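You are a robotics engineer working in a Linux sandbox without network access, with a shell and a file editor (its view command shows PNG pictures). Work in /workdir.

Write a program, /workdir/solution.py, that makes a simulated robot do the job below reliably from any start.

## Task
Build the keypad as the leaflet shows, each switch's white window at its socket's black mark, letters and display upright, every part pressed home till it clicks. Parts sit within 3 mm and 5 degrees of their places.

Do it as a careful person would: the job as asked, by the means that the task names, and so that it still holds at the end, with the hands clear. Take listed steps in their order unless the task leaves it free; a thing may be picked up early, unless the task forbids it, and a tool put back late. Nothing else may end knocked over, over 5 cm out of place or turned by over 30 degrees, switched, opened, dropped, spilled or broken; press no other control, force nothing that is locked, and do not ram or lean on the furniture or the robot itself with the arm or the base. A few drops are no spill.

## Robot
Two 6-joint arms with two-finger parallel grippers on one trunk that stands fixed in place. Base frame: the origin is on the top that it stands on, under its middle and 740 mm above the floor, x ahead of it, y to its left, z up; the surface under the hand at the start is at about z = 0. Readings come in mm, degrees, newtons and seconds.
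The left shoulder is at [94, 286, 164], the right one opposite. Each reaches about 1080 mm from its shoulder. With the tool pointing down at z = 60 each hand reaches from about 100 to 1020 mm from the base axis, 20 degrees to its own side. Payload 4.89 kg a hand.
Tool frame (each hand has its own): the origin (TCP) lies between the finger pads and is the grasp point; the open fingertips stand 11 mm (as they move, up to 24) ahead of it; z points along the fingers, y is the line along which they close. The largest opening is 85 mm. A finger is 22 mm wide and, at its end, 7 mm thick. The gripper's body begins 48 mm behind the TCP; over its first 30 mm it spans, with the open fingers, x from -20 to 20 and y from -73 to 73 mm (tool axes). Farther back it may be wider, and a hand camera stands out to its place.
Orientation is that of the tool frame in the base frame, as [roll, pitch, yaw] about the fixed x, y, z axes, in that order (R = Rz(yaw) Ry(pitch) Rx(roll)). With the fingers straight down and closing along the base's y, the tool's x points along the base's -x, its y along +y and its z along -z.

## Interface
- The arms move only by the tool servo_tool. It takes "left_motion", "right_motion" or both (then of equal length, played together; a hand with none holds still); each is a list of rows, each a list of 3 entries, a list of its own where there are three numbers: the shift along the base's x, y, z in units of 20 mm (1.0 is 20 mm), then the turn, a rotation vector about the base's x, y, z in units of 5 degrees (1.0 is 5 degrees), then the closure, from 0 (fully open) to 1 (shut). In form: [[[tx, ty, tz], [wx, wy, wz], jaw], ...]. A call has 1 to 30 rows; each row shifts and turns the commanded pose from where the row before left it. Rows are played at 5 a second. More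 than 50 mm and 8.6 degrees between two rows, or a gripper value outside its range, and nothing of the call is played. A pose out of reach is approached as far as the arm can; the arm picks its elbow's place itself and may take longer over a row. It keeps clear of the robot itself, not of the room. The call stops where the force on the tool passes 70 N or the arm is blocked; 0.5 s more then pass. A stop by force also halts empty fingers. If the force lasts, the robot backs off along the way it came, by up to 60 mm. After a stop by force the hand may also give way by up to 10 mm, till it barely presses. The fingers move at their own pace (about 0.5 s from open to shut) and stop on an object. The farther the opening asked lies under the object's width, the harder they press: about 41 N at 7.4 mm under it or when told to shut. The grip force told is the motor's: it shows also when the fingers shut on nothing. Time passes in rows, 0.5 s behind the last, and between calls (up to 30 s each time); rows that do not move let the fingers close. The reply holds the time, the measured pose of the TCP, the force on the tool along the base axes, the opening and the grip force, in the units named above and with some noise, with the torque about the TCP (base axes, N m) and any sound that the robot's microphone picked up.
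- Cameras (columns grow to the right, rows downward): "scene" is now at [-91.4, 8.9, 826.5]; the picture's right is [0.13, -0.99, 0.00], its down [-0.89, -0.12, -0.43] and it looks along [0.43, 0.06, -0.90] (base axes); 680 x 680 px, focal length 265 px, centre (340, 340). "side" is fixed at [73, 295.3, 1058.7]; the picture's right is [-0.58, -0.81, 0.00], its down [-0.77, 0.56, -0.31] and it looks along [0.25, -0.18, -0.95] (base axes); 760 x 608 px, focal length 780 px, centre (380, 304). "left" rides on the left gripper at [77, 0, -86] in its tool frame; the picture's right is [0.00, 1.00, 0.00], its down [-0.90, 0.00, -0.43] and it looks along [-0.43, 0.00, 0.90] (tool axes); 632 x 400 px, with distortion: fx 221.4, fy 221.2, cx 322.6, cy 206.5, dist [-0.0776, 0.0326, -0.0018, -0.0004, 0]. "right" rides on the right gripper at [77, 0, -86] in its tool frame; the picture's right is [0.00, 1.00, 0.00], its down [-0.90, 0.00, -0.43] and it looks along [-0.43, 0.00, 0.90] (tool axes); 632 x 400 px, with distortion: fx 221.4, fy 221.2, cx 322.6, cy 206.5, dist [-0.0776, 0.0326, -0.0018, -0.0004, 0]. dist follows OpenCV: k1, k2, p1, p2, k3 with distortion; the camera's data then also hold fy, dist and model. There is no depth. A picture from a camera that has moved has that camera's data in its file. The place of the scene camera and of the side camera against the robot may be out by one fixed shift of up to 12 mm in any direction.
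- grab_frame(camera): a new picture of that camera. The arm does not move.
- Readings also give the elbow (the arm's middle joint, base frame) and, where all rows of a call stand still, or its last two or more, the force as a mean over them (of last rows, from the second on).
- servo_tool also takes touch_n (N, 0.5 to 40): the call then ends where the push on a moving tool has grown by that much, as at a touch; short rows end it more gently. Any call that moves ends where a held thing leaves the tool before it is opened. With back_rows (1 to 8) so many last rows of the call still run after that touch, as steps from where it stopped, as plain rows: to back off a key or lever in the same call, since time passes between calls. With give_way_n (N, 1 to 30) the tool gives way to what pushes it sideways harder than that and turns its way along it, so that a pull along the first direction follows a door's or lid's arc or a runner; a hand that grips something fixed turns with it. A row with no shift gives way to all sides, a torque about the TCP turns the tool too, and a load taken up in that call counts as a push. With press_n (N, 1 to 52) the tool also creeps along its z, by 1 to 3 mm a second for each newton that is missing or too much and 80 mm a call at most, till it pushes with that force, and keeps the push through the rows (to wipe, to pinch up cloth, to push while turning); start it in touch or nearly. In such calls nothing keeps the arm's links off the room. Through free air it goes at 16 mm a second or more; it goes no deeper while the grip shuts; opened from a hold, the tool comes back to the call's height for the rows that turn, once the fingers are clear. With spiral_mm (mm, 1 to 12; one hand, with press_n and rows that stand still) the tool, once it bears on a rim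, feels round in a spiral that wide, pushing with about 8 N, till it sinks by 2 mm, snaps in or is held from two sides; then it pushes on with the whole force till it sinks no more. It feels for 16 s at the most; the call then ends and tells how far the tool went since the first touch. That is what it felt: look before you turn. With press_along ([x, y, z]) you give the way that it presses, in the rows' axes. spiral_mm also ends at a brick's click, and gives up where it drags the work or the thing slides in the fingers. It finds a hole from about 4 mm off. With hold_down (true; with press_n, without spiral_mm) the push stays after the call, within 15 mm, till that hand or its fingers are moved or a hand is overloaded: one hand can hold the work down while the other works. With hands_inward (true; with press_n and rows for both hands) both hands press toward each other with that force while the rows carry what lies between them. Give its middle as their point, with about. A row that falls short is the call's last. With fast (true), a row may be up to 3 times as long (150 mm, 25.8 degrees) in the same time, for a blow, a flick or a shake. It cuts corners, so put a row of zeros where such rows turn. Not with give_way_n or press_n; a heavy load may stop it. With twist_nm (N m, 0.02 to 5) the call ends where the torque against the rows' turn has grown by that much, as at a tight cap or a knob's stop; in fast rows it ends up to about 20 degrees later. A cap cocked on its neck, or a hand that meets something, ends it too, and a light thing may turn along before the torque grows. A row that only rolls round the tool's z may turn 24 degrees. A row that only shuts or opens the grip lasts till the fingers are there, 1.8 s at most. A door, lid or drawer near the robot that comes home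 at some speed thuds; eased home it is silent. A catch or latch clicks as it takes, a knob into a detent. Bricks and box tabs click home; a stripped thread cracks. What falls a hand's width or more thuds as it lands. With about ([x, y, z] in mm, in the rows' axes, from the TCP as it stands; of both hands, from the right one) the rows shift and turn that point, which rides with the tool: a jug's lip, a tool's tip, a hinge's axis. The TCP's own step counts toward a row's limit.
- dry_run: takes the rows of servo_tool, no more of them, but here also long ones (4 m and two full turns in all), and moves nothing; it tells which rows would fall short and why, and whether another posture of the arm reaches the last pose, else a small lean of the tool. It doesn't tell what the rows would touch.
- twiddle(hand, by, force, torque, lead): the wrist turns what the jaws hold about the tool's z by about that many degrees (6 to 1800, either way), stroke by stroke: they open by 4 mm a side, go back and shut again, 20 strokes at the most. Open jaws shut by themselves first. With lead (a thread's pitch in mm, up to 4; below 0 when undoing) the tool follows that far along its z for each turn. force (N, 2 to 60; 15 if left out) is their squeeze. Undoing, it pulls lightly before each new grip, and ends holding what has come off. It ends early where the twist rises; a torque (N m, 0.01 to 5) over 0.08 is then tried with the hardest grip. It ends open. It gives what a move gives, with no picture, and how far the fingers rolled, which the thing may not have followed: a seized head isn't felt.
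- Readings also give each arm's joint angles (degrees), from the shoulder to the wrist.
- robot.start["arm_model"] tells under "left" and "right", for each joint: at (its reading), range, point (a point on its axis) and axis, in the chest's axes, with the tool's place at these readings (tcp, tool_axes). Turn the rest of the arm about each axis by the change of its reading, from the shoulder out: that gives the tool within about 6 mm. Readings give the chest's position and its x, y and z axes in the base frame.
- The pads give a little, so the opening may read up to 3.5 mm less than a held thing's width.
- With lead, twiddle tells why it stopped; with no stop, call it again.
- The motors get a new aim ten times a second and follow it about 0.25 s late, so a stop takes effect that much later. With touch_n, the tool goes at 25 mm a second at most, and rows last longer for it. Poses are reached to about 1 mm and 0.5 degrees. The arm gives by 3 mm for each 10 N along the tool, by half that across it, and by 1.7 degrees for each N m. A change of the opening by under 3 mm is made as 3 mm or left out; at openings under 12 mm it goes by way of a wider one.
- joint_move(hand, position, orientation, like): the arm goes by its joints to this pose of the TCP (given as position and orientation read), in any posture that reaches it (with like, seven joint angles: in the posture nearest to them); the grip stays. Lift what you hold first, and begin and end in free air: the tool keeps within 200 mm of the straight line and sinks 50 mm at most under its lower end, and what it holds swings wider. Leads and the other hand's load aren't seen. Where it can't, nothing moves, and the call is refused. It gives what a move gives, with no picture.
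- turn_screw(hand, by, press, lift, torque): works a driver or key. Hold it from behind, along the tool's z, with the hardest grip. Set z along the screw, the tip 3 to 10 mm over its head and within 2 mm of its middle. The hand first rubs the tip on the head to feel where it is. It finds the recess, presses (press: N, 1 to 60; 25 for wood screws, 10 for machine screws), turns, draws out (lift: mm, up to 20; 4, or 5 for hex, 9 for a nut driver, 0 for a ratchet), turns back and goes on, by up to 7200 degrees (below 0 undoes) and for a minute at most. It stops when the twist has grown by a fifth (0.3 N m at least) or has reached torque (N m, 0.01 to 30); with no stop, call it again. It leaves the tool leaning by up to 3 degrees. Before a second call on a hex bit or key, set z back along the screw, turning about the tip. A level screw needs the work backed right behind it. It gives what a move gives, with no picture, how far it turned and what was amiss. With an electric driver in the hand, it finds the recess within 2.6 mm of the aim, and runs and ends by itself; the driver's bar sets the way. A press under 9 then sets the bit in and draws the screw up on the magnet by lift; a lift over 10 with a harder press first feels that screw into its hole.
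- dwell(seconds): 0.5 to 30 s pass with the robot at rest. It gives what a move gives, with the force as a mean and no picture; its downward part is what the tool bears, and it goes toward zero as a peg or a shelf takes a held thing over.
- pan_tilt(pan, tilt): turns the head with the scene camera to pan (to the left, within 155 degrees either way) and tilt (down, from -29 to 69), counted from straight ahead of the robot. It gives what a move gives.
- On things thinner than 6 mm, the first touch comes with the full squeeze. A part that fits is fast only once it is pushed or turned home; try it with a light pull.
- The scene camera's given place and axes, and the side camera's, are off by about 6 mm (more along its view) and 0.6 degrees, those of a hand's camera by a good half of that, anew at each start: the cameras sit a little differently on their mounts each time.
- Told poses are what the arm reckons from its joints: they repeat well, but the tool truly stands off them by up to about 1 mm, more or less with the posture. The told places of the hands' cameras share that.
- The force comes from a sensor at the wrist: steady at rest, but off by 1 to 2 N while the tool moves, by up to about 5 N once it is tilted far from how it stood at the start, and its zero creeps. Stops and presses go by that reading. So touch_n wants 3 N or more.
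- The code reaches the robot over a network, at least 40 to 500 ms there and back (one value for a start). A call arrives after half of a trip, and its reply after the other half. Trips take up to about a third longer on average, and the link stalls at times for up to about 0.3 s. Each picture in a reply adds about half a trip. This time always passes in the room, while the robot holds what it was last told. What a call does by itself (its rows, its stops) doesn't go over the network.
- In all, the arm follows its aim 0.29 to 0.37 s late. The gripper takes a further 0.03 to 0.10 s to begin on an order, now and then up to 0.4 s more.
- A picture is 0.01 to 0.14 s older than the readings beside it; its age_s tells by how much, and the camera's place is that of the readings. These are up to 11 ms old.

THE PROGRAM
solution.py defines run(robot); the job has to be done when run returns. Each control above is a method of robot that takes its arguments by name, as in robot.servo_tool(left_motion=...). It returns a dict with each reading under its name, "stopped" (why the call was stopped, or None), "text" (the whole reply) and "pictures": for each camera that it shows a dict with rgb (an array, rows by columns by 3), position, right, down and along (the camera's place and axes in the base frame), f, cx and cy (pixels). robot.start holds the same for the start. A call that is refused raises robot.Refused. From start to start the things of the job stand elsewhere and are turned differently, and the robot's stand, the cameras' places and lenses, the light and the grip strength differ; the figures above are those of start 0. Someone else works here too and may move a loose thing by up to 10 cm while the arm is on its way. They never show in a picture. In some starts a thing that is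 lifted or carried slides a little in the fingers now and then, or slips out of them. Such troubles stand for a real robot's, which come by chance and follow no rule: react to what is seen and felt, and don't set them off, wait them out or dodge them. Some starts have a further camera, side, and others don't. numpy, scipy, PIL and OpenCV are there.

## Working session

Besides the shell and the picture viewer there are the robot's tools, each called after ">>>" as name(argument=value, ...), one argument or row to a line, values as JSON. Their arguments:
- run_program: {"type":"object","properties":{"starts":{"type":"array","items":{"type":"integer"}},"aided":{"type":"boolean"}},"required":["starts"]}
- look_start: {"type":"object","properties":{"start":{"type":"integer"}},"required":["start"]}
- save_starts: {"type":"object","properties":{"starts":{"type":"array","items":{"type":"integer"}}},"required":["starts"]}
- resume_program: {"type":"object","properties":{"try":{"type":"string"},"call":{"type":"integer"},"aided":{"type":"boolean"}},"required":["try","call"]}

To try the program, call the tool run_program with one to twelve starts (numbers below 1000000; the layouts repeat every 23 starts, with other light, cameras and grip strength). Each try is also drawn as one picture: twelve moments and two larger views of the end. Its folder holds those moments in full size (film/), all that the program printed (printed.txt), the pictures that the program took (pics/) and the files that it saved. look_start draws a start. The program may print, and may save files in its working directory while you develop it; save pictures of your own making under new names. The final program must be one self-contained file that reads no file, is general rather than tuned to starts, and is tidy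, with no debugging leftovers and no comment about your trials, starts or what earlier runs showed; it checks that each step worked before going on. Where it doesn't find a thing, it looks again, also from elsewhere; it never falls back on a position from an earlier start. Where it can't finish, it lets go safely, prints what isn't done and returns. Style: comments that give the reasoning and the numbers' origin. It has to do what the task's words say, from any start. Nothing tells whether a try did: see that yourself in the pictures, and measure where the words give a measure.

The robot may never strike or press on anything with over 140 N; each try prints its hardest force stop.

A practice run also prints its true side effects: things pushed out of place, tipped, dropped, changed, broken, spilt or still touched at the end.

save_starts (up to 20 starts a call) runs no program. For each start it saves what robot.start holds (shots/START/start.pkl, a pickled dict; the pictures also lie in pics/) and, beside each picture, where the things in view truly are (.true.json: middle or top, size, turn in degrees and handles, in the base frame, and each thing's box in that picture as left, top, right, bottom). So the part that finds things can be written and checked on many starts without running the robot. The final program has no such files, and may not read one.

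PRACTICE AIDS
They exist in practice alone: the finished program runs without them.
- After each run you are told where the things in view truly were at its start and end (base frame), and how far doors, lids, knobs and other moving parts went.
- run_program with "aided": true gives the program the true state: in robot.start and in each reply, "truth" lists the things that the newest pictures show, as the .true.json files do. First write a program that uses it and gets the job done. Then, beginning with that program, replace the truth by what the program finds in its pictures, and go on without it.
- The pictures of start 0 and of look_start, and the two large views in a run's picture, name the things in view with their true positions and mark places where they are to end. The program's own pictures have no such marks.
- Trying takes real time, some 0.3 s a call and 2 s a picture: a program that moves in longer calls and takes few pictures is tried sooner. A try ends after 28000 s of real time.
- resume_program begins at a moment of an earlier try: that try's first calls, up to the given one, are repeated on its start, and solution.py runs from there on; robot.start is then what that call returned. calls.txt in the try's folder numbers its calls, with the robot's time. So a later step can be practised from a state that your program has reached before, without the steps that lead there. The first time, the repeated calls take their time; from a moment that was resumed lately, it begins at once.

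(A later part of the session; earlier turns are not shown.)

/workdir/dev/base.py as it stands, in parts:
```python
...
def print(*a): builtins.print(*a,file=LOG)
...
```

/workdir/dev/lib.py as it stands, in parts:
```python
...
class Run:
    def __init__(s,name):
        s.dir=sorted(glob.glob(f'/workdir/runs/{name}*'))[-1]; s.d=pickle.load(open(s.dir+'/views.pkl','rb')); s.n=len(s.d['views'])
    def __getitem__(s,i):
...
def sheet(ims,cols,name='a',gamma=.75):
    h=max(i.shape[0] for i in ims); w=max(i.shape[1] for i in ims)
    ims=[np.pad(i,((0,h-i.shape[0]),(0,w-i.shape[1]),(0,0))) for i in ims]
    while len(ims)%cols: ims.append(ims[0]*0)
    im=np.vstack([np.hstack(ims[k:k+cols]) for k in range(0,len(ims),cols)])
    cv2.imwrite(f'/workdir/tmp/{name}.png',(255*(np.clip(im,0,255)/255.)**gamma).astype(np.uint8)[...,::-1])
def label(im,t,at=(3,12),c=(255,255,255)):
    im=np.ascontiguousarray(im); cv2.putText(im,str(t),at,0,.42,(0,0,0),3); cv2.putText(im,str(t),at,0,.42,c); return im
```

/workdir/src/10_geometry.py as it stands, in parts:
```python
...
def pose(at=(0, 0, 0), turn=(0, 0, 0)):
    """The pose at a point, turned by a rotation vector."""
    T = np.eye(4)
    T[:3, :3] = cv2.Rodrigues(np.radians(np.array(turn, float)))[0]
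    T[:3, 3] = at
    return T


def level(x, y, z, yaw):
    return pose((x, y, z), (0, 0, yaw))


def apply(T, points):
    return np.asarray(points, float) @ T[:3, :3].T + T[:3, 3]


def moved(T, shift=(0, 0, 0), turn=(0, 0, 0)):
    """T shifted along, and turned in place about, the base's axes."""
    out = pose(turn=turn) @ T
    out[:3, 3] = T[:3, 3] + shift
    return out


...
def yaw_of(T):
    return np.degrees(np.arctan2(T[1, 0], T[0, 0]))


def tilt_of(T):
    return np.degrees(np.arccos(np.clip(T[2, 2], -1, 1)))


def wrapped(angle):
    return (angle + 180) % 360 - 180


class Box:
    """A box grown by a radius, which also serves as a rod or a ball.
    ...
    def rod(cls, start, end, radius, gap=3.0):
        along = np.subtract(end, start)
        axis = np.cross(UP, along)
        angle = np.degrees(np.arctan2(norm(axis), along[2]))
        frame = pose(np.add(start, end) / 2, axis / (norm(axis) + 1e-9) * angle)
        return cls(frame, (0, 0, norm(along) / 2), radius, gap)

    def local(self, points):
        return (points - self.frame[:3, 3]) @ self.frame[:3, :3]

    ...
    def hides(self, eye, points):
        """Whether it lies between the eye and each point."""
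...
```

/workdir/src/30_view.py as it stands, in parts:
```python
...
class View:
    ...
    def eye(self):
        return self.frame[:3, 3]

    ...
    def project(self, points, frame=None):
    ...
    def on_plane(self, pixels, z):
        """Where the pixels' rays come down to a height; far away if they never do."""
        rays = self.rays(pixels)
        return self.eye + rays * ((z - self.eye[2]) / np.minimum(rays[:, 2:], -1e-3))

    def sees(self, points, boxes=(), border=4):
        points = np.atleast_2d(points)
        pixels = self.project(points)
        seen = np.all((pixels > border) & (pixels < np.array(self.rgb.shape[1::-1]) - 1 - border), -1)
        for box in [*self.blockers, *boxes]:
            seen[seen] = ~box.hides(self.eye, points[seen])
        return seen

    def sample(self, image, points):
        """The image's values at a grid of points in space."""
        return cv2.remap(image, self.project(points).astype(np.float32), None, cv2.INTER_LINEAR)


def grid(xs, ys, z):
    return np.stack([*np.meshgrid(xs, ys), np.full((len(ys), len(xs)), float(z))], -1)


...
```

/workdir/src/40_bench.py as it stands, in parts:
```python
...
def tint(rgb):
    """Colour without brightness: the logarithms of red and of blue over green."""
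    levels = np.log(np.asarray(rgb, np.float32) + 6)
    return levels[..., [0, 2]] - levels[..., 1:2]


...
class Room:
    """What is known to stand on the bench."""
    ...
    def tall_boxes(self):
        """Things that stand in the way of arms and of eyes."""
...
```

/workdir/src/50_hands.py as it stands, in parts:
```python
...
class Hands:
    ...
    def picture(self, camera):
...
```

View /workdir/tmp/a.png

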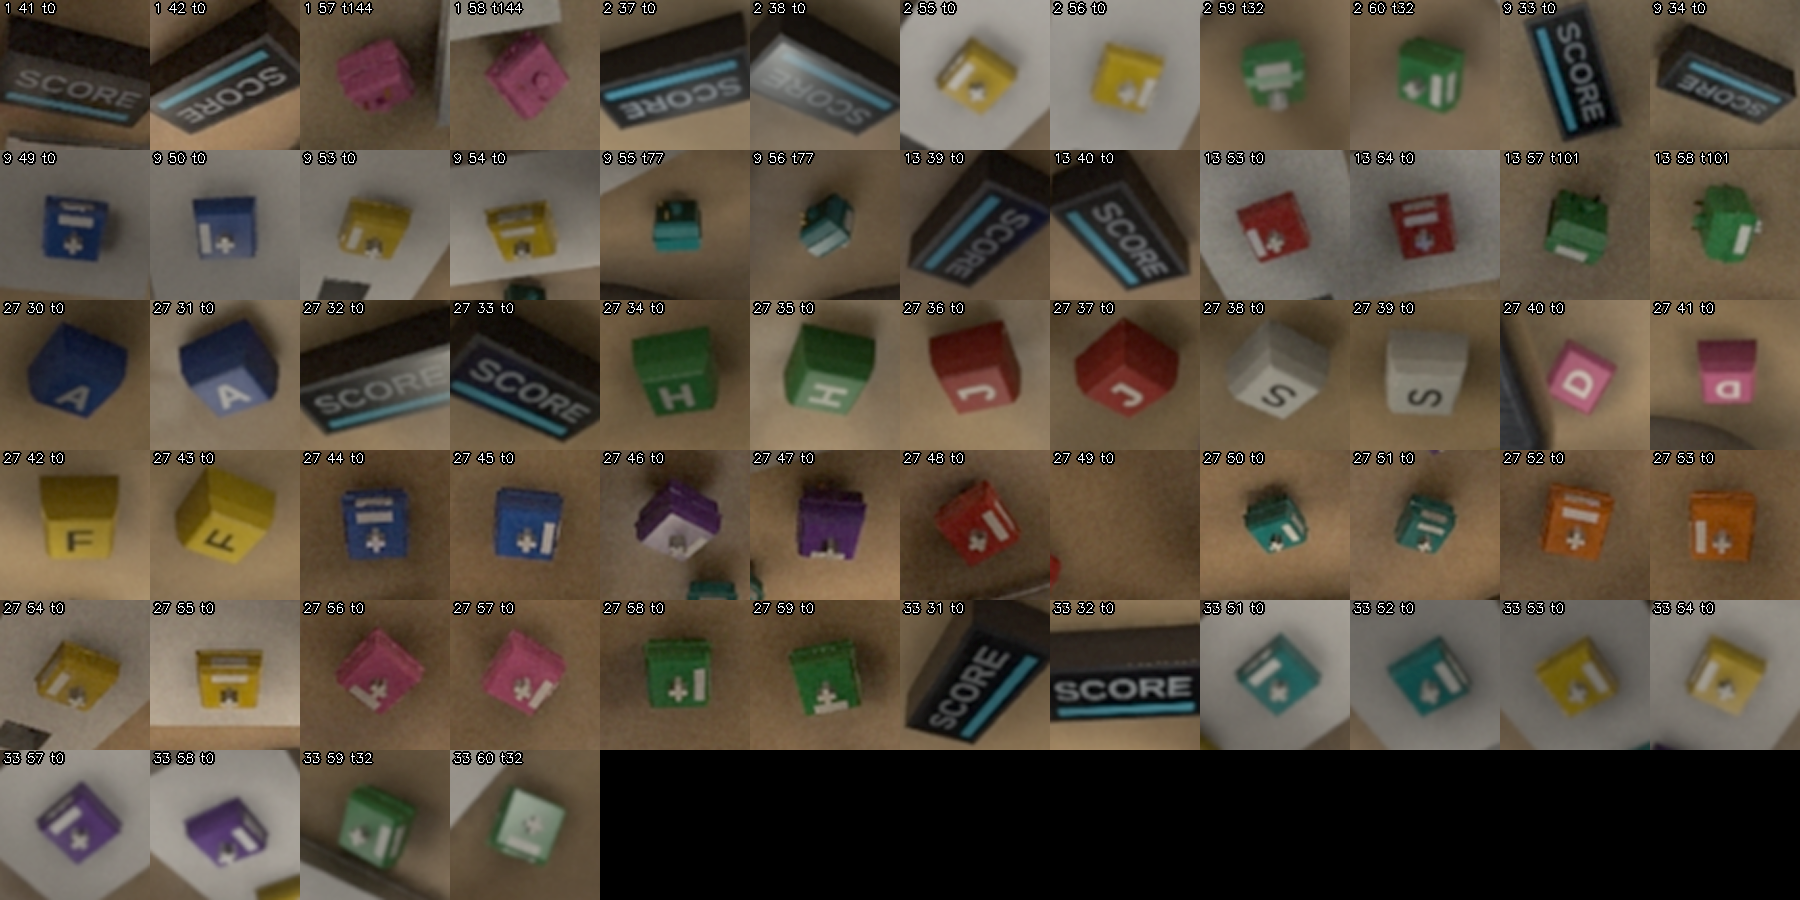

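```bash
cd /workdir/dev && sed -i "s|s.dir=sorted(glob.glob(f'/workdir/runs/{name}\*'))\[-1\]|s.dir=sorted(glob.glob(f'/workdir/runs/{name}') or glob.glob(f'/workdir/runs/{name}*'))[-1]|" lib.py && cat > colr.py <<'E'
from lib import *
pts=[]
for n in (1,2,9,13,27,33):
    r=Run('016_start%d'%n); W={}
    for i in range(1,r.n):
        v=r[i]
        if v.hand not in W:
            P=apply(r.d['case'],grid(np.arange(-110,111,10),[-36,0,38],0)); ok=v.sees(P.reshape(-1,3))
            plate=np.median(tint(v.sample(v.rgb,P)).reshape(-1,2)[ok],0); wood=np.median(tint(v.rgb[:230]).reshape(-1,2),0); W[v.hand]=wood
            print(n,v.hand,'plate',plate,'wood-plate',wood-plate,np.median(v.sample(v.rgb,P).reshape(-1,3),0))
        if i<8 or 15<i<23: continue
        T=tint(cv2.GaussianBlur(v.rgb,(0,0),.7)); t0=T.reshape(-1,2); wood=np.median(t0[norm(t0-W[v.hand],axis=1)<.2],0)
        for t in v.truth or []:
            if t['size'][0]>60 or not v.sees(np.array(t['centre'],float),border=10)[0]: continue
            c=np.array(t['centre'],float); u=v.project(c); rad=6*221/norm(c-v.eye)
            Y,X=np.mgrid[:400,:632]; m=np.hypot(X-u[0],Y-u[1])<rad
            for p in (T[m]-wood)[::max(1,m.sum()//8)]: pts.append((*p,'sdck'[['key s','score','tall ','volum'].index(t['name'][:5])]))
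        for p in (t0[np.random.randint(0,632*230,60)]-wood): pts.append((*p,'w'))
im=np.full((1000,1000,3),40,np.uint8)
for a in np.arange(-2,2.6,.5):
    k=int(500+a*250); cv2.line(im,(k,0),(k,999),(90,90,90)); im=label(im,a,(k,12)); k=int(550-a*250); cv2.line(im,(0,k),(999,k),(90,90,90)); im=label(im,a,(2,k))
for a,b,k in sorted(pts,key=lambda p:p[2]!='w'):
    cv2.circle(im,(int(500+a*250),int(550-b*250)),1,dict(s=(255,80,80),d=(0,255,255),c=(80,255,80),k=(255,255,0),w=(160,160,160))[k],-1)
sheet([im],1,gamma=1)
E
python3 colr.py
```

```text
1 left plate [ 0.03 -0.09] wood-plate [ 0.18 -0.25] [139. 134. 120.]
1 right plate [ 0.09 -0.11] wood-plate [ 0.17 -0.24] [156. 141. 126.]
2 left plate [ 0.03 -0.05] wood-plate [ 0.17 -0.24] [148. 144. 137.]
2 right plate [ 0.01 -0.05] wood-plate [ 0.16 -0.24] [164. 163. 156.]
9 left plate [ 0.06 -0.1 ] wood-plate [ 0.17 -0.24] [125. 117. 106.]
9 right plate [ 0.   -0.05] wood-plate [ 0.17 -0.24] [137. 136. 128.]
13 left plate [ 0.03 -0.07] wood-plate [ 0.16 -0.22] [136. 133. 123.]
13 right plate [ 0.05 -0.07] wood-plate [ 0.16 -0.23] [134. 127. 118.]
27 left plate [ 0.11 -0.16] wood-plate [ 0.15 -0.19] [163. 146. 123.]
27 right plate [ 0.04 -0.13] wood-plate [ 0.16 -0.22] [141. 135. 119.]
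33 left plate [ 0.04 -0.08] wood-plate [ 0.17 -0.23] [154. 148. 136.]
33 right plate [ 0.04 -0.1 ] wood-plate [ 0.16 -0.22] [177. 170. 154.]
```

View /workdir/tmp/a.png

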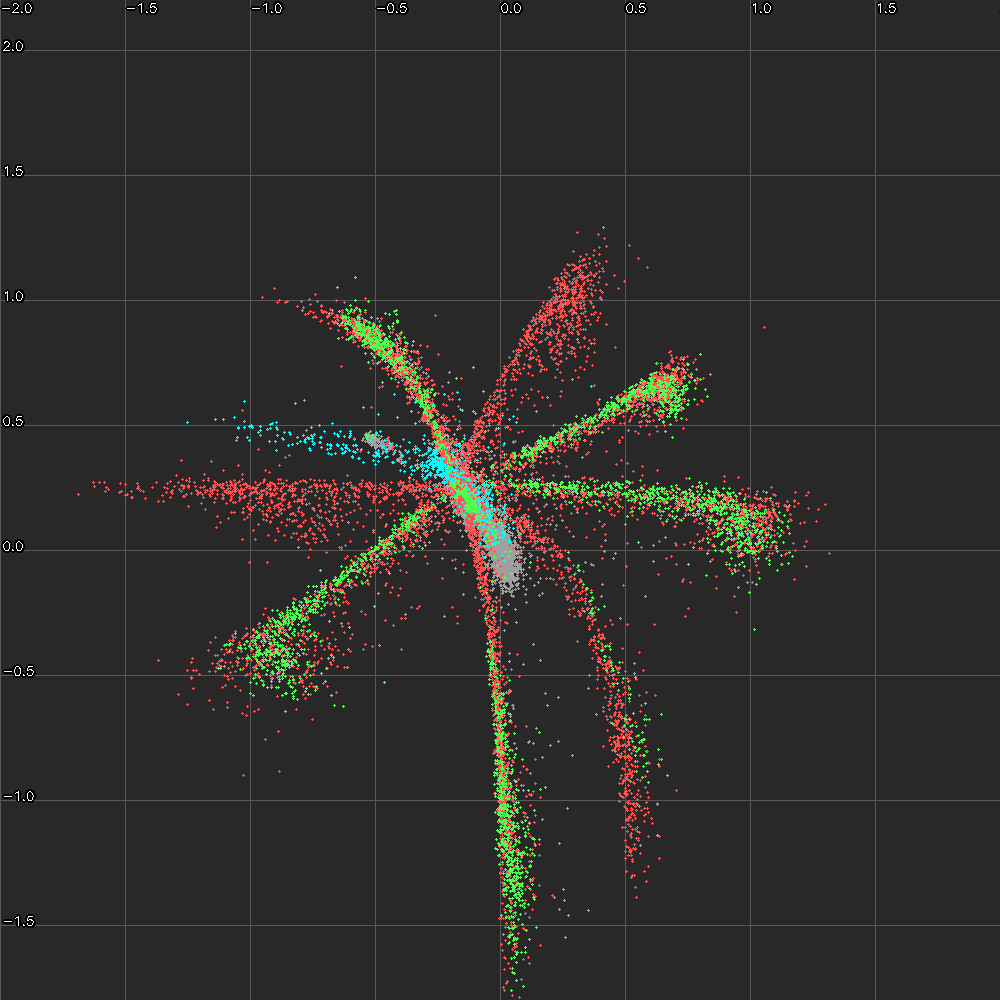

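```bash
cd /workdir && cat > src/60_parts.py <<'E'


# --------------------------------------------------------------- what the parts look like
# A part's frame lies under the middle of its foot; y points to a switch's window and to the top of
# any lettering, so a part in its place has the case's axes. Sizes come from close-up pictures.

BODY, LIGHT, DARK, CYAN = range(4)          # paints

# Outlines of the bold sans-serif capitals, 141 units high; a bar sets a hole apart.
LETTERS = {
    "A": "113,0 101,36 47,36 35,0 5,0 56,141 91,141 142,0|74,119 54,58 94,58",
    "D": "139,72 131,33 107,9 71,0 14,0 14,141 65,141 97,137 120,123 134,101"
         "|110,72 107,92 98,106 83,115 64,118 43,118 43,23 68,23 85,26 98,36 107,52",
    "F": "43,118 43,74 115,74 115,52 43,52 43,0 14,0 14,141 118,141 118,118",
    "H": "104.6,0 104.6,60.4 43.2,60.4 43.2,0 13.7,0 13.7,140.9 43.2,140.9 43.2,84.8 104.6,84.8 104.6,140.9 "
         "134.1,140.9 134.1,0",
    "J": "52,-2 33,0 19,8 9,20 3,38 32,42 39,26 53,21 66,27 70,44 70,118 42,118 42,141 100,141 100,45 97,25 87,10 72,1",
    "K": "111,0 61,65 43,51 43,0 14,0 14,141 43,141 43,77 107,141 141,141 81,81 146,0",
    "L": "14,0 14,141 43,141 43,23 119,23 119,0",
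    "S": "129,41 125,22 113,9 94,1 68,-2 44,0 26,8 13,20 6,37 34,41 39,32 46,25 69,20 92,25 100,39 96,49 86,55 "
         "62,62 40,68 28,73 20,80 14,90 12,104 16,120 27,133 44,140 69,143 92,141 108,135 119,124 125,108 96,104 "
         "87,118 68,122 48,118 41,105 44,96 52,90 75,84 104,76 118,68 126,56"}


def block(x0, x1, y0, y1, z):
    return np.array([[x0, y0, z], [x1, y0, z], [x1, y1, z], [x0, y1, z]], float)


def square(width, z):
    return block(-width / 2, width / 2, -width / 2, width / 2, z)


def circle(diameter, z, count=16):
    angles = np.linspace(0, 2 * np.pi, count, endpoint=False)
    return np.c_[diameter / 2 * np.cos(angles), diameter / 2 * np.sin(angles), np.full(count, z)]


def lettering(letter, z):
    """A letter 7.5 mm high, centred on the cap."""
    loops = [np.array([spot.split(",") for spot in loop.split()], float) for loop in LETTERS[letter].split("|")]
    middle = (loops[0].min(0) + loops[0].max(0)) / 2
    return [np.c_[(loop - middle) * 7.5 / 141, np.full(len(loop), z)] for loop in loops]


class Shape:
    """A part as a stack of convex solids with flat faces, and the tilts at which it can lie still."""

    def __init__(self, kind, solids, marks, tilts, round_=False):
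        """solids: (lower outline, upper outline, paint). marks: (outlines, paint, the solid that bears it)."""
        self.kind, self.tilts, self.round = kind, tilts, round_
        faces = []
        for number, (low, high, paint) in enumerate(solids):
            sides = [np.array([low[k - 1], low[k], high[k], high[k - 1]]) for k in range(len(low))]
            faces += [([face], paint, number) for face in sides + [low[::-1], high]]
        faces += marks
        self.paints, self.solid = (np.array([face[k] for face in faces]) for k in (1, 2))
        self.levels = np.array([[low[0, 2], high[0, 2]] for low, high, _ in solids])
        self.corners = np.concatenate([loop for face in faces for loop in face[0]])
        ends = iter(np.cumsum([0] + [len(loop) for face in faces for loop in face[0]]))
        self.loops = [[slice(start := next(ends), start + len(loop)) for loop in face[0]] for face in faces]
        self.anchors = np.array([face[0][0][0] for face in faces])
        areas = np.array([np.cross(face[0][0], np.roll(face[0][0], -1, 0)).sum(0) for face in faces])
        self.normals = areas * np.where(np.arange(len(faces)) < len(faces) - len(marks), 1,
                                        np.sign((areas * self.anchors).sum(1)))[:, None]
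        self.middle = np.array([0, 0, self.corners[:, 2].max() / 2])
        self.radius = norm(self.corners - self.middle, axis=1).max()

    def faces_seen(self, eye):
        """The faces turned to an eye (part frame), the farthest solid's first."""
        front = np.flatnonzero(((eye - self.anchors) * self.normals).sum(1) > 0)
        away = np.maximum(self.levels[:, 0] - eye[2], eye[2] - self.levels[:, 1])
        return front[np.argsort(-away[self.solid[front]], kind="stable")]

    def lowest(self, frame):
        return apply(frame, self.corners)[:, 2].min()

    def at_rest(self, middle, yaw, tilt, spin):
        return level(*middle, yaw) @ pose(turn=(0, tilt, 0)) @ level(0, 0, 0, spin) @ pose(-self.middle)


# A switch stands on its thin pin, and falls over easily onto one of its flanks.
SWITCH = Shape("switch",
               [(circle(4, 0, 6), circle(4, 3.4, 6), BODY), (square(13.7, 3.4), square(13.7, 8), BODY),
                (square(15.6, 8), square(15.6, 9), BODY), (square(14.6, 9), square(14, 12.6), BODY),
                (square(14, 12.6), square(12.4, 14.6), BODY), (square(3, 14.6), square(3, 18.1), DARK)],
               [([block(-4, 4, 3.6, 6, 14.6)], LIGHT, 4),
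                ([np.array([[-4, 7.25, 9.9], [4, 7.25, 9.9], [4, 7.05, 12.6], [-4, 7.05, 12.6]])], LIGHT, 3),
                ([block(-2.1, 2.1, -0.65, 0.65, 18.2)], LIGHT, 5), ([block(-0.65, 0.65, -2.1, 2.1, 18.2)], LIGHT, 5)],
               (0, 32, 77, 101, 144))
DISPLAY = Shape("display", [(block(-20, 20, -10, 10, 0), block(-20, 20, -10, 10, 12), BODY)],
                [([block(-16.2, 16.2, -7, -4.5, 12)], CYAN, 0), ([block(-15.3, 15.3, -1.3, 4.9, 12)], LIGHT, 0)],
                (0, 90, 180))
KNOB = Shape("knob", [(circle(21.8, 0), circle(21.8, 15), BODY), (circle(21.8, 15), circle(19.8, 16), BODY)],
             [([circle(6.5, 0)[::-1] - [0, 0, 0.01]], DARK, 0)], (0, 90, 180), round_=True)


def cap(letter, paint):
    return Shape("cap", [(square(18, 0), square(16.4, 8), BODY), (square(16.4, 8), square(13.4, 12), BODY)],
                 [(lettering(letter, 12.1), paint, 1), ([square(5, -0.01)], DARK, 0)], (0, 100, 180))


CAPS = {"blue": cap("A", LIGHT), "white": cap("S", DARK), "pink": cap("D", LIGHT), "yellow": cap("F", DARK),
        "green": cap("H", LIGHT), "red": cap("J", LIGHT), "orange": cap("K", DARK), "purple": cap("L", LIGHT)}
HUES = {"red": 358, "orange": 22, "yellow": 47, "green": 135, "teal": 180, "blue": 218, "purple": 270, "pink": 330}


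def shapes_of(colour):
    """The kit's shapes in a colour. The knobs' gold is too near yellow to tell by hue."""
    shapes = [SWITCH] * (colour in HUES) + [KNOB] * (colour == "yellow") + [DISPLAY] * (colour == "black")
    return shapes + ([CAPS[colour]] if colour in CAPS else [])
E
cat > src/65_find.py <<'E'


# ------------------------------------------------------------------- finding the parts

WOOD_TINT = np.array([0.165, -0.23])        # of the bench, against the white plate


class Blob:
    """A patch of one colour in a picture."""

    def __init__(self, view, colour, pixels, is_cut, height):
        self.colour, self.is_cut, self.count = colour, is_cut, len(pixels)
        self.hull = cv2.convexHull(pixels.astype(np.float32))[:, 0]
        self.middle = middle_of(self.hull)
        self.rgb = np.median(view.rgb[pixels[:, 1], pixels[:, 0]], axis=0)
        self.place = view.on_plane(self.middle, height)[0]
        # Its size across the line of sight, in mm; half a pixel all round belongs to it too.
        way = self.place - view.eye
        rays = view.rays(np.concatenate([self.hull + step for step in itertools.product((-0.5, 0.5), repeat=2)]))
        outline = Box.rod(view.eye, self.place, 0).local(view.eye + rays * norm(way))[:, :2].astype(np.float32)
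        self.narrow, self.long = sorted(cv2.minAreaRect(outline)[1])
        self.fill = self.count / (cv2.contourArea(self.hull) + cv2.arcLength(self.hull, True) / 2 + 1)


def middle_of(outline):
    moments = cv2.moments(cv2.convexHull(outline.astype(np.float32)))
    return np.array([moments["m10"], moments["m01"]]) / moments["m00"] if moments["m00"] else outline.mean(0)


def colour_masks(view, white):
    """For each colour, which pixels have it. white is the camera's tint of the white plate."""
    smooth = cv2.GaussianBlur(view.rgb.astype(np.float32), (0, 0), 0.6)
    tints = tint(smooth) - white
    woodiness = tints @ WOOD_TINT / (WOOD_TINT @ WOOD_TINT)      # 0 for grey, 1 for wood, more in its shadows
    is_coloured = norm(tints - np.clip(woodiness, 0, 1.6)[..., None] * WOOD_TINT, axis=-1) > 0.24
    hue = cv2.cvtColor((smooth / np.exp([white[0], 0, white[1]])).astype(np.float32), cv2.COLOR_RGB2HSV)[..., 0]
    nearest = np.abs(wrapped(np.arange(361)[:, None] - list(HUES.values()))).argmin(1)[hue.astype(int)]
    masks = {colour: is_coloured & (nearest == k) for k, colour in enumerate(HUES)}
    is_wood = ~is_coloured & (np.abs(woodiness - 1) < 0.3)
    wood_level = np.median(smooth[..., 1][is_wood]) if is_wood.any() else 100
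    is_grey = ~is_coloured & (woodiness < 0.55)
    masks["white"] = is_grey & (smooth[..., 1] > 0.6 * wood_level)
    masks["black"] = (is_grey | (smooth[..., 0] < 0.42 * wood_level) & ~is_coloured
                      | is_coloured & (np.abs(hue - 200) < 30))     # with its cyan bar and its glints
    return masks


def find_blobs(view, white, room, built):
    """The blobs on the bench that have the size of a part, and the foam trays. built: boxes to pass over."""
    rows, columns = view.rgb.shape[:2]
    ground = view.on_plane(grid(np.arange(1, columns, 3.0), np.arange(1, rows, 3.0), 0)[..., :2], 2)
    near = np.all((ground[:, :2] > room.bench[0] - 15) & (ground[:, :2] < room.bench[1]), 1)
    near &= norm(ground - view.eye, axis=1) < min(600, 2.4 * view.eye[2])
    near[near] = view.sees(ground[near], room.tall_boxes() + built, border=0)
    beside_case = near.copy()
    beside_case[near] = ~Box(room.case @ pose((0, 0, -11)), (127, 48, 13)).hides(view.eye, ground[near])
    near, beside_case = (np.kron(m.reshape(-1, (columns + 1) // 3), np.ones((3, 3), bool)) for m in (near, beside_case))
    blobs, trays = [], []
    for colour, mask in colour_masks(view, white).items():
        usable = np.zeros_like(mask)
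        usable[:near.shape[0], :near.shape[1]] = (near if colour in HUES else beside_case)[:rows, :columns]
        rim = cv2.erode(usable.astype(np.uint8), np.ones((3, 3)), borderValue=0) == 0
        _, labels, stats, _ = cv2.connectedComponentsWithStats((mask & usable).astype(np.uint8))
        for number in np.flatnonzero(stats[1:, 4] >= 14) + 1:
            x, y, width, height, _ = stats[number]
            pixels = np.argwhere(labels[y:y + height, x:x + width] == number)[:, ::-1] + [x, y]
            blob = Blob(view, colour, pixels, rim[pixels[:, 1], pixels[:, 0]].any(), 9)
            least, most = {"black": (26, 58), "white": (13, 36)}.get(colour, (11, 40))
            if least < blob.long < most and blob.narrow > 9 and blob.fill > 0.4:
                if colour != "black" or view.rgb[pixels[:, 1], pixels[:, 0], 0].min() < 0.4 * view.rgb[..., 0].mean():
                    blobs.append(blob)
            elif colour == "white" and not blob.is_cut:
                middle, sides, yaw = cv2.minAreaRect(view.on_plane(blob.hull, 12)[:, :2].astype(np.float32))
                if 40 < min(sides) < 62 and 148 < max(sides) < 175:
                    trays.append(level(*middle, 7, yaw + 90 * (sides[0] < sides[1])))
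    # A glint on a part, or the fringe where it meets the wood, is no part of its own.
    blobs.sort(key=lambda blob: (blob.colour != "black", blob.colour == "white", -blob.count))
    return [blob for k, blob in enumerate(blobs)
            if not any(norm(blob.place - other.place) < 14 for other in blobs[:k])], trays


class Patch:
    """The piece of a picture round a part, to be compared with drawings of that part."""

    FINE = 4        # drawings are made this many times finer than the picture

    def __init__(self, view, outline, body, span=56):
        """outline: pixels that bound the part. body: its colour. span: the most pixels to work with."""
        self.view, self.middle = view, middle_of(outline)
        extent = np.ptp(outline, axis=0)
        self.scale = min(1.0, span / (1.3 * extent.max() + 8))
        self.size = np.ceil((1.3 * extent + 8) * self.scale).astype(int)
        self.corner = np.round((outline.min(0) + outline.max(0) - self.size / self.scale) / 2)
        warp = np.c_[np.eye(2) / self.scale, self.corner]
        smooth = cv2.GaussianBlur(view.rgb.astype(np.float32), (0, 0), 0.6 / self.scale)
        image = cv2.warpAffine(smooth, warp, tuple(self.size), flags=cv2.INTER_LINEAR | cv2.WARP_INVERSE_MAP,
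                               borderMode=cv2.BORDER_REPLICATE)
        self.blur = np.hypot(0.6, 0.7 * self.scale)          # ours and the lens's
        inside = np.zeros(self.size[::-1], np.uint8)
        cv2.fillConvexPoly(inside, np.round((outline - self.corner) * self.scale).astype(np.int32), 1)
        inside = cv2.dilate(inside, cv2.getStructuringElement(cv2.MORPH_ELLIPSE, (5, 5)))
        behind = cv2.inpaint(np.round(image).astype(np.uint8), inside, 2, cv2.INPAINT_TELEA)
        behind = np.where(inside[..., None], behind, image)
        unit = np.percentile(image.max(2), 90)
        self.image, self.behind = image.reshape(-1, 3) / unit, behind.reshape(-1, 3) / unit
        self.paints = np.array([body / unit, (1, 1, 1), (0.3, 0.3, 0.3), (0.35, 0.75, 0.9)])
        self.contrast = ((self.image - self.behind) ** 2).sum()
        self.cell = np.kron(np.arange(self.size.prod()).reshape(self.size[::-1]), np.ones((self.FINE,) * 2, int)).ravel()

    def misfit(self, shape, frame):
        """Picture less drawing. Light and glints vary, so each face takes the colour that fits it best."""
        faces = shape.faces_seen(apply(inv(frame), self.view.eye))
        pixels = ((self.view.project(apply(frame, shape.corners)) - self.corner) * self.scale + 0.5) * self.FINE - 0.5
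        pixels = np.round(16 * pixels).astype(np.int32)
        canvas = np.zeros(self.size[::-1] * self.FINE, np.uint8)
        for number, face in enumerate(faces, 1):
            cv2.fillPoly(canvas, [pixels[loop] for loop in shape.loops[face]], number, shift=4)
        count = len(faces) + 1
        cover = np.bincount(self.cell * count + canvas.ravel(), minlength=len(self.image) * count)
        cover = cover.astype(np.float32).reshape(*self.size[::-1], count) / self.FINE ** 2
        cover = cv2.GaussianBlur(cover, (5, 5), self.blur).reshape(-1, count)
        wanted, cover, usual = self.image - cover[:, :1] * self.behind, cover[:, 1:], self.paints[shape.paints[faces]]
        pull = 1.0      # a face keeps to its paint as if a pixel more of it had been seen
        colours = np.linalg.solve(cover.T @ cover + pull * np.eye(count - 1), cover.T @ wanted + pull * usual)
        self.drawing = self.image - wanted + cover @ colours  # dev
        strain = np.zeros((len(shape.paints), 3))
        strain[faces] = np.sqrt(pull) * (colours - usual)
        return np.r_[wanted - cover @ colours, strain].ravel()


def refine(shape, patches, frame, slack, axes=np.eye(4), rounds=6):
    """Improves a part's pose against the patches (Levenberg-Marquardt); gives it with its cost.

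    slack: how far it may shift along and turn about the axes before that costs as much as noise.
    """
    middle, slack = apply(frame, shape.middle), np.array(slack, float)
    free = np.flatnonzero(slack)
    nudge = np.array([0.2, 0.2, 0.2, 1.5, 1.5, 1.5])

    def placed(x):
        step = pose(axes[:3, :3] @ x[:3] + middle, axes[:3, :3] @ x[3:])
        return step @ pose(-middle) @ frame

    def misfit(x):      # 0.15: a pixel's noise, allowing for what neighbouring pixels share
        return np.concatenate([patch.misfit(shape, placed(x)) for patch in patches] + [0.15 * x[free] / slack[free]])

    x = np.zeros(6)
    errors = misfit(x)
    for _ in range(rounds):
        slopes = np.array([(misfit(x + nudge * np.eye(6)[k]) - misfit(x - nudge * np.eye(6)[k])) / 2 for k in free])
        step = np.zeros(6)
        step[free] = -np.linalg.solve(slopes @ slopes.T + 1e-4 * np.eye(len(free)), slopes @ errors) * nudge[free]
        tries = [(misfit(x + share * step), share) for share in (0.4, 1, 2.2)]
        better, share = min(tries, key=lambda t: t[0] @ t[0])
        gain = 1 - (better @ better) / (errors @ errors)
        if gain > 0:
            x, errors = x + share * step, better
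        if gain < 0.003:
            break
    return placed(x), errors @ errors


def centred(shape, frame, patches):
    """The frame shifted so that the part's outline has its middle where the patches have theirs."""
    system, right = 1e-3 * np.eye(3), np.zeros(3)
    for patch in patches:
        view = patch.view
        drawn, seen = view.rays([middle_of(view.project(apply(frame, shape.corners))), patch.middle])
        across = np.eye(3) - np.outer(seen, seen)
        system += across
        right += across @ (seen - drawn) * norm(apply(frame, shape.middle) - view.eye)
    return moved(frame, np.linalg.solve(system, right))


def recognise(sightings):
    """What a blob is and how it lies, from (view, blob) in two pictures or more.

    Gives the shape, its frame, the share of the blob left unexplained, and by what share the same
    pose turned a quarter or half round fits worse.
    """
    rough, exact = ([Patch(view, blob.hull, blob.rgb, span) for view, blob in sightings] for span in (26, 60))
    place = sightings[0][1].place
    trials = []
    for shape in shapes_of(sightings[0][1].colour):
        place = apply(centred(shape, shape.at_rest(place, 0, 0, 0), rough), shape.middle)
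        for tilt in shape.tilts:
            tipped = tilt % 180 > 0
            spins = (0, 90, 180, 270) if tipped and not shape.round else (0,)
            yaws = range(0, 360, 18) if tipped or not shape.round else (0,)
            frames = [centred(shape, shape.at_rest(place, yaw, tilt, spin), rough) for yaw in yaws for spin in spins]
            costs = [sum((patch.misfit(shape, frame) ** 2).sum() for patch in rough) for frame in frames]
            trials += [(shape, frames[k]) for k in np.argsort(costs)[:3]]
    slack = (9, 9, 9, 2, 2, 90)
    trials = [(shape, *refine(shape, rough, frame, (9, 9, 9, 0, 0, 90), rounds=3)) for shape, frame in trials]
    trials = [(shape, *refine(shape, exact, frame, slack, rounds=3))
              for shape, frame, _ in sorted(trials, key=lambda t: t[2])[:4]]
    shape, frame, _ = min(trials, key=lambda t: t[2])
    turns = sorted((refine(shape, exact, frame @ level(0, 0, 0, spin), slack)
                    for spin in ((0,) if shape.round else (0, 180) if shape is DISPLAY else (0, 90, 180, 270))),
                   key=lambda t: t[1])
    frame, cost = turns[0]
    lead = turns[1][1] / cost - 1 if len(turns) > 1 else 1.0
    recognise.debug = exact, [(t[0].kind, round(tilt_of(t[1])), round(t[2] / cost, 2)) for t in trials]  # dev
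    return shape, frame, cost / sum(patch.contrast for patch in exact), lead
E
cat > dev/fit0.py <<'E'
from lib import *
import sys,time
def setup(r):
    room=Room(); room.bench=r.d['bench']; room.leaflet=r.d['leaflet']; room.case=r.d['case']; W={}
    for i in range(1,r.n):
        v=r[i]
        if v.hand and v.hand not in W:
            P=apply(r.d['case'],grid(np.arange(-110,111,10),[-36,0,38],0)); ok=v.sees(P.reshape(-1,3))
            W[v.hand]=np.median(tint(v.sample(v.rgb,P)).reshape(-1,2)[ok],0)
    return room,W
def tile(p,shape,frame,s=110):
    p.misfit(shape,frame); f=lambda a:cv2.resize(np.clip(a*230,0,255).astype(np.uint8).reshape(*p.size[::-1],3),(s,s),interpolation=cv2.INTER_CUBIC)
    return np.hstack([f(p.image),f(p.drawing)])
if __name__=='__main__':
  ims=[]
  for n in sys.argv[1:]:
    r=Run('016_start'+n); room,W=setup(r)
    for t,I in r.d['close']:
        t0=time.time(); S_=[]
        for i in I:
            v=r[i]; B,_=find_blobs(v,W[v.hand],room,[]); B=[b for b in B if norm(b.place-t['centre'])<15]
            if B: S_.append((v,B[0]))
        if len(S_)<2 or S_[0][1].colour!=S_[1][1].colour: print(n,t['name'],I,'NO BLOB',[b.colour for v,b in S_]); continue
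        t1=time.time(); sh,F,un,lead=recognise(S_); ex,tr=recognise.debug
        e=apply(F,sh.middle)-t['centre']; dy=wrapped(yaw_of(F)-t['yaw'])
        bad=sh.kind not in t['name'] or abs(tilt_of(F)-t['tilt'])>5 or abs(dy)>4 or norm(e)>2
        print(n,I[0],S_[0][1].colour,sh.kind,'e',e.round(1),'yaw %.1f tilt %.0f/%d un %.3f lead %.2f'%(dy,tilt_of(F),t['tilt'],un,lead),[x for x in tr if x[0]!=sh.kind or abs(x[1]-tilt_of(F))>10][:1],'%.1f %.1fs'%(t1-t0,time.time()-t1),'BAD'*int(bad))
        ims.append(label(np.hstack([tile(p,sh,F) for p in ex]),'%s %d'%(n,I[0])))
  sheet(ims,4,gamma=1)
E
cd dev && OMP_NUM_THREADS=1 python3 fit0.py 1 27
```

```text
1 31 red cap e [-0.5 -0.1 -0.7] yaw -0.2 tilt 2/0 un 0.024 lead 3.32 [('cap', 173, np.float64(9.81))] 0.4 1.5s 
1 33 blue cap e [ 0.3  0.6 -0.6] yaw 0.2 tilt 1/0 un 0.024 lead 2.09 [('cap', 171, np.float64(7.19))] 0.3 1.0s 
1 35 pink cap e [-0.5  0.  -0.4] yaw 0.1 tilt 1/0 un 0.064 lead 0.77 [('cap', 99, np.float64(6.93))] 0.2 1.1s 
1 37 white cap e [-0.2  0.3 -0.6] yaw 1.4 tilt 1/0 un 0.067 lead 0.03 [('cap', 96, np.float64(5.38))] 0.3 0.6s 
1 39 green cap e [-0.1 -0.  -0.6] yaw -0.6 tilt 0/0 un 0.018 lead 0.05 [('cap', 178, np.float64(10.99))] 0.3 1.1s 
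1 41 black display e [ 0.7  0.1 -0.7] yaw 0.2 tilt 1/0 un 0.046 lead 0.68 [('display', 178, np.float64(1.67))] 0.3 0.4s 
1 43 yellow cap e [-0.1 -0.2 -0.7] yaw 0.4 tilt 1/0 un 0.037 lead 2.09 [('knob', 92, np.float64(4.87))] 0.3 1.2s 
1 45 blue switch e [-0.1  0.3 -0.1] yaw 0.3 tilt 0/0 un 0.027 lead 9.65 [('switch', 30, np.float64(6.47))] 0.3 1.2s 
1 47 red switch e [-0.7  0.1 -0.2] yaw -0.5 tilt 1/0 un 0.044 lead 9.84 [('switch', 35, np.float64(6.59))] 0.5 1.5s 
1 key switch [49, 50] NO BLOB []
1 51 teal switch e [-0.8  0.5 -0.1] yaw -0.2 tilt 1/0 un 0.033 lead 7.38 [('switch', 34, np.float64(6.43))] 0.3 1.3s 
1 53 purple switch e [-0.8  0.7 -0.1] yaw -1.0 tilt 0/0 un 0.029 lead 3.87 [('switch', 34, np.float64(4.76))] 0.3 1.5s 
1 55 yellow switch e [-0.7 -0.1  0. ] yaw 0.1 tilt 0/0 un 0.064 lead 1.72 [('switch', 35, np.float64(3.78))] 0.3 1.6s 
1 57 pink switch e [ 0.1 -0.1  0.3] yaw -92.9 tilt 139/144 un 0.091 lead 0.01 [('switch', 81, np.float64(1.48))] 0.4 1.6s BAD
1 59 green switch e [ 0.1 -0.3 -0.4] yaw -0.5 tilt 1/0 un 0.040 lead 7.31 [('switch', 32, np.float64(5.37))] 0.3 1.3s 
27 tall keycap [30, 31] NO BLOB ['blue', 'black']
27 score display [32, 33] NO BLOB ['black']
27 34 green cap e [ 0.6 -0.2 -0.4] yaw -0.1 tilt 0/0 un 0.019 lead 0.07 [('cap', 168, np.float64(10.0))] 0.3 1.3s 
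27 36 red cap e [ 0.2  0.1 -0.5] yaw -0.7 tilt 1/0 un 0.024 lead 3.89 [('cap', 93, np.float64(10.97))] 0.3 1.3s 
27 38 white cap e [ 0.6 -0.4 -0.5] yaw -0.5 tilt 0/0 un 0.034 lead 0.07 [('cap', 99, np.float64(6.48))] 0.3 0.7s 
27 40 pink cap e [ 1.2  0.5 -0.2] yaw -0.1 tilt 1/0 un 0.024 lead 0.84 [('switch', 3, np.float64(5.78))] 0.3 1.2s 
27 42 yellow cap e [ 1.4 -0.4 -0.7] yaw -1.4 tilt 0/0 un 0.038 lead 2.06 [('knob', 92, np.float64(4.37))] 0.3 1.4s 
27 44 blue switch e [ 0.1  0.1 -0.5] yaw -0.6 tilt 0/0 un 0.049 lead 4.65 [('switch', 34, np.float64(4.09))] 0.3 1.3s 
27 46 purple switch e [-0.3 -0.6 -0.5] yaw 0.4 tilt 3/0 un 0.063 lead 0.37 [('switch', 82, np.float64(3.33))] 0.3 1.3s 
27 key switch [48, 49] NO BLOB ['red']
27 50 teal switch e [ 0.2 -0.  -0.6] yaw -1.5 tilt 0/0 un 0.055 lead 3.53 [('switch', 27, np.float64(4.26))] 0.3 0.9s 
27 52 orange switch e [ 0.6 -0.6 -0.4] yaw 0.1 tilt 1/0 un 0.055 lead 5.59 [('switch', 108, np.float64(4.56))] 0.3 1.2s 
27 54 yellow switch e [ 0.1 -0.7 -0.4] yaw -0.1 tilt 1/0 un 0.034 lead 1.85 [('switch', 25, np.float64(4.09))] 0.3 1.4s 
27 56 pink switch e [ 0.2 -0.5 -0.4] yaw 0.3 tilt 1/0 un 0.054 lead 2.83 [('switch', 106, np.float64(3.78))] 0.4 1.4s 
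27 58 green switch e [-0.4 -0.8 -0.2] yaw -1.0 tilt 1/0 un 0.057 lead 5.71 [('switch', 27, np.float64(5.38))] 0.3 1.4s 
```

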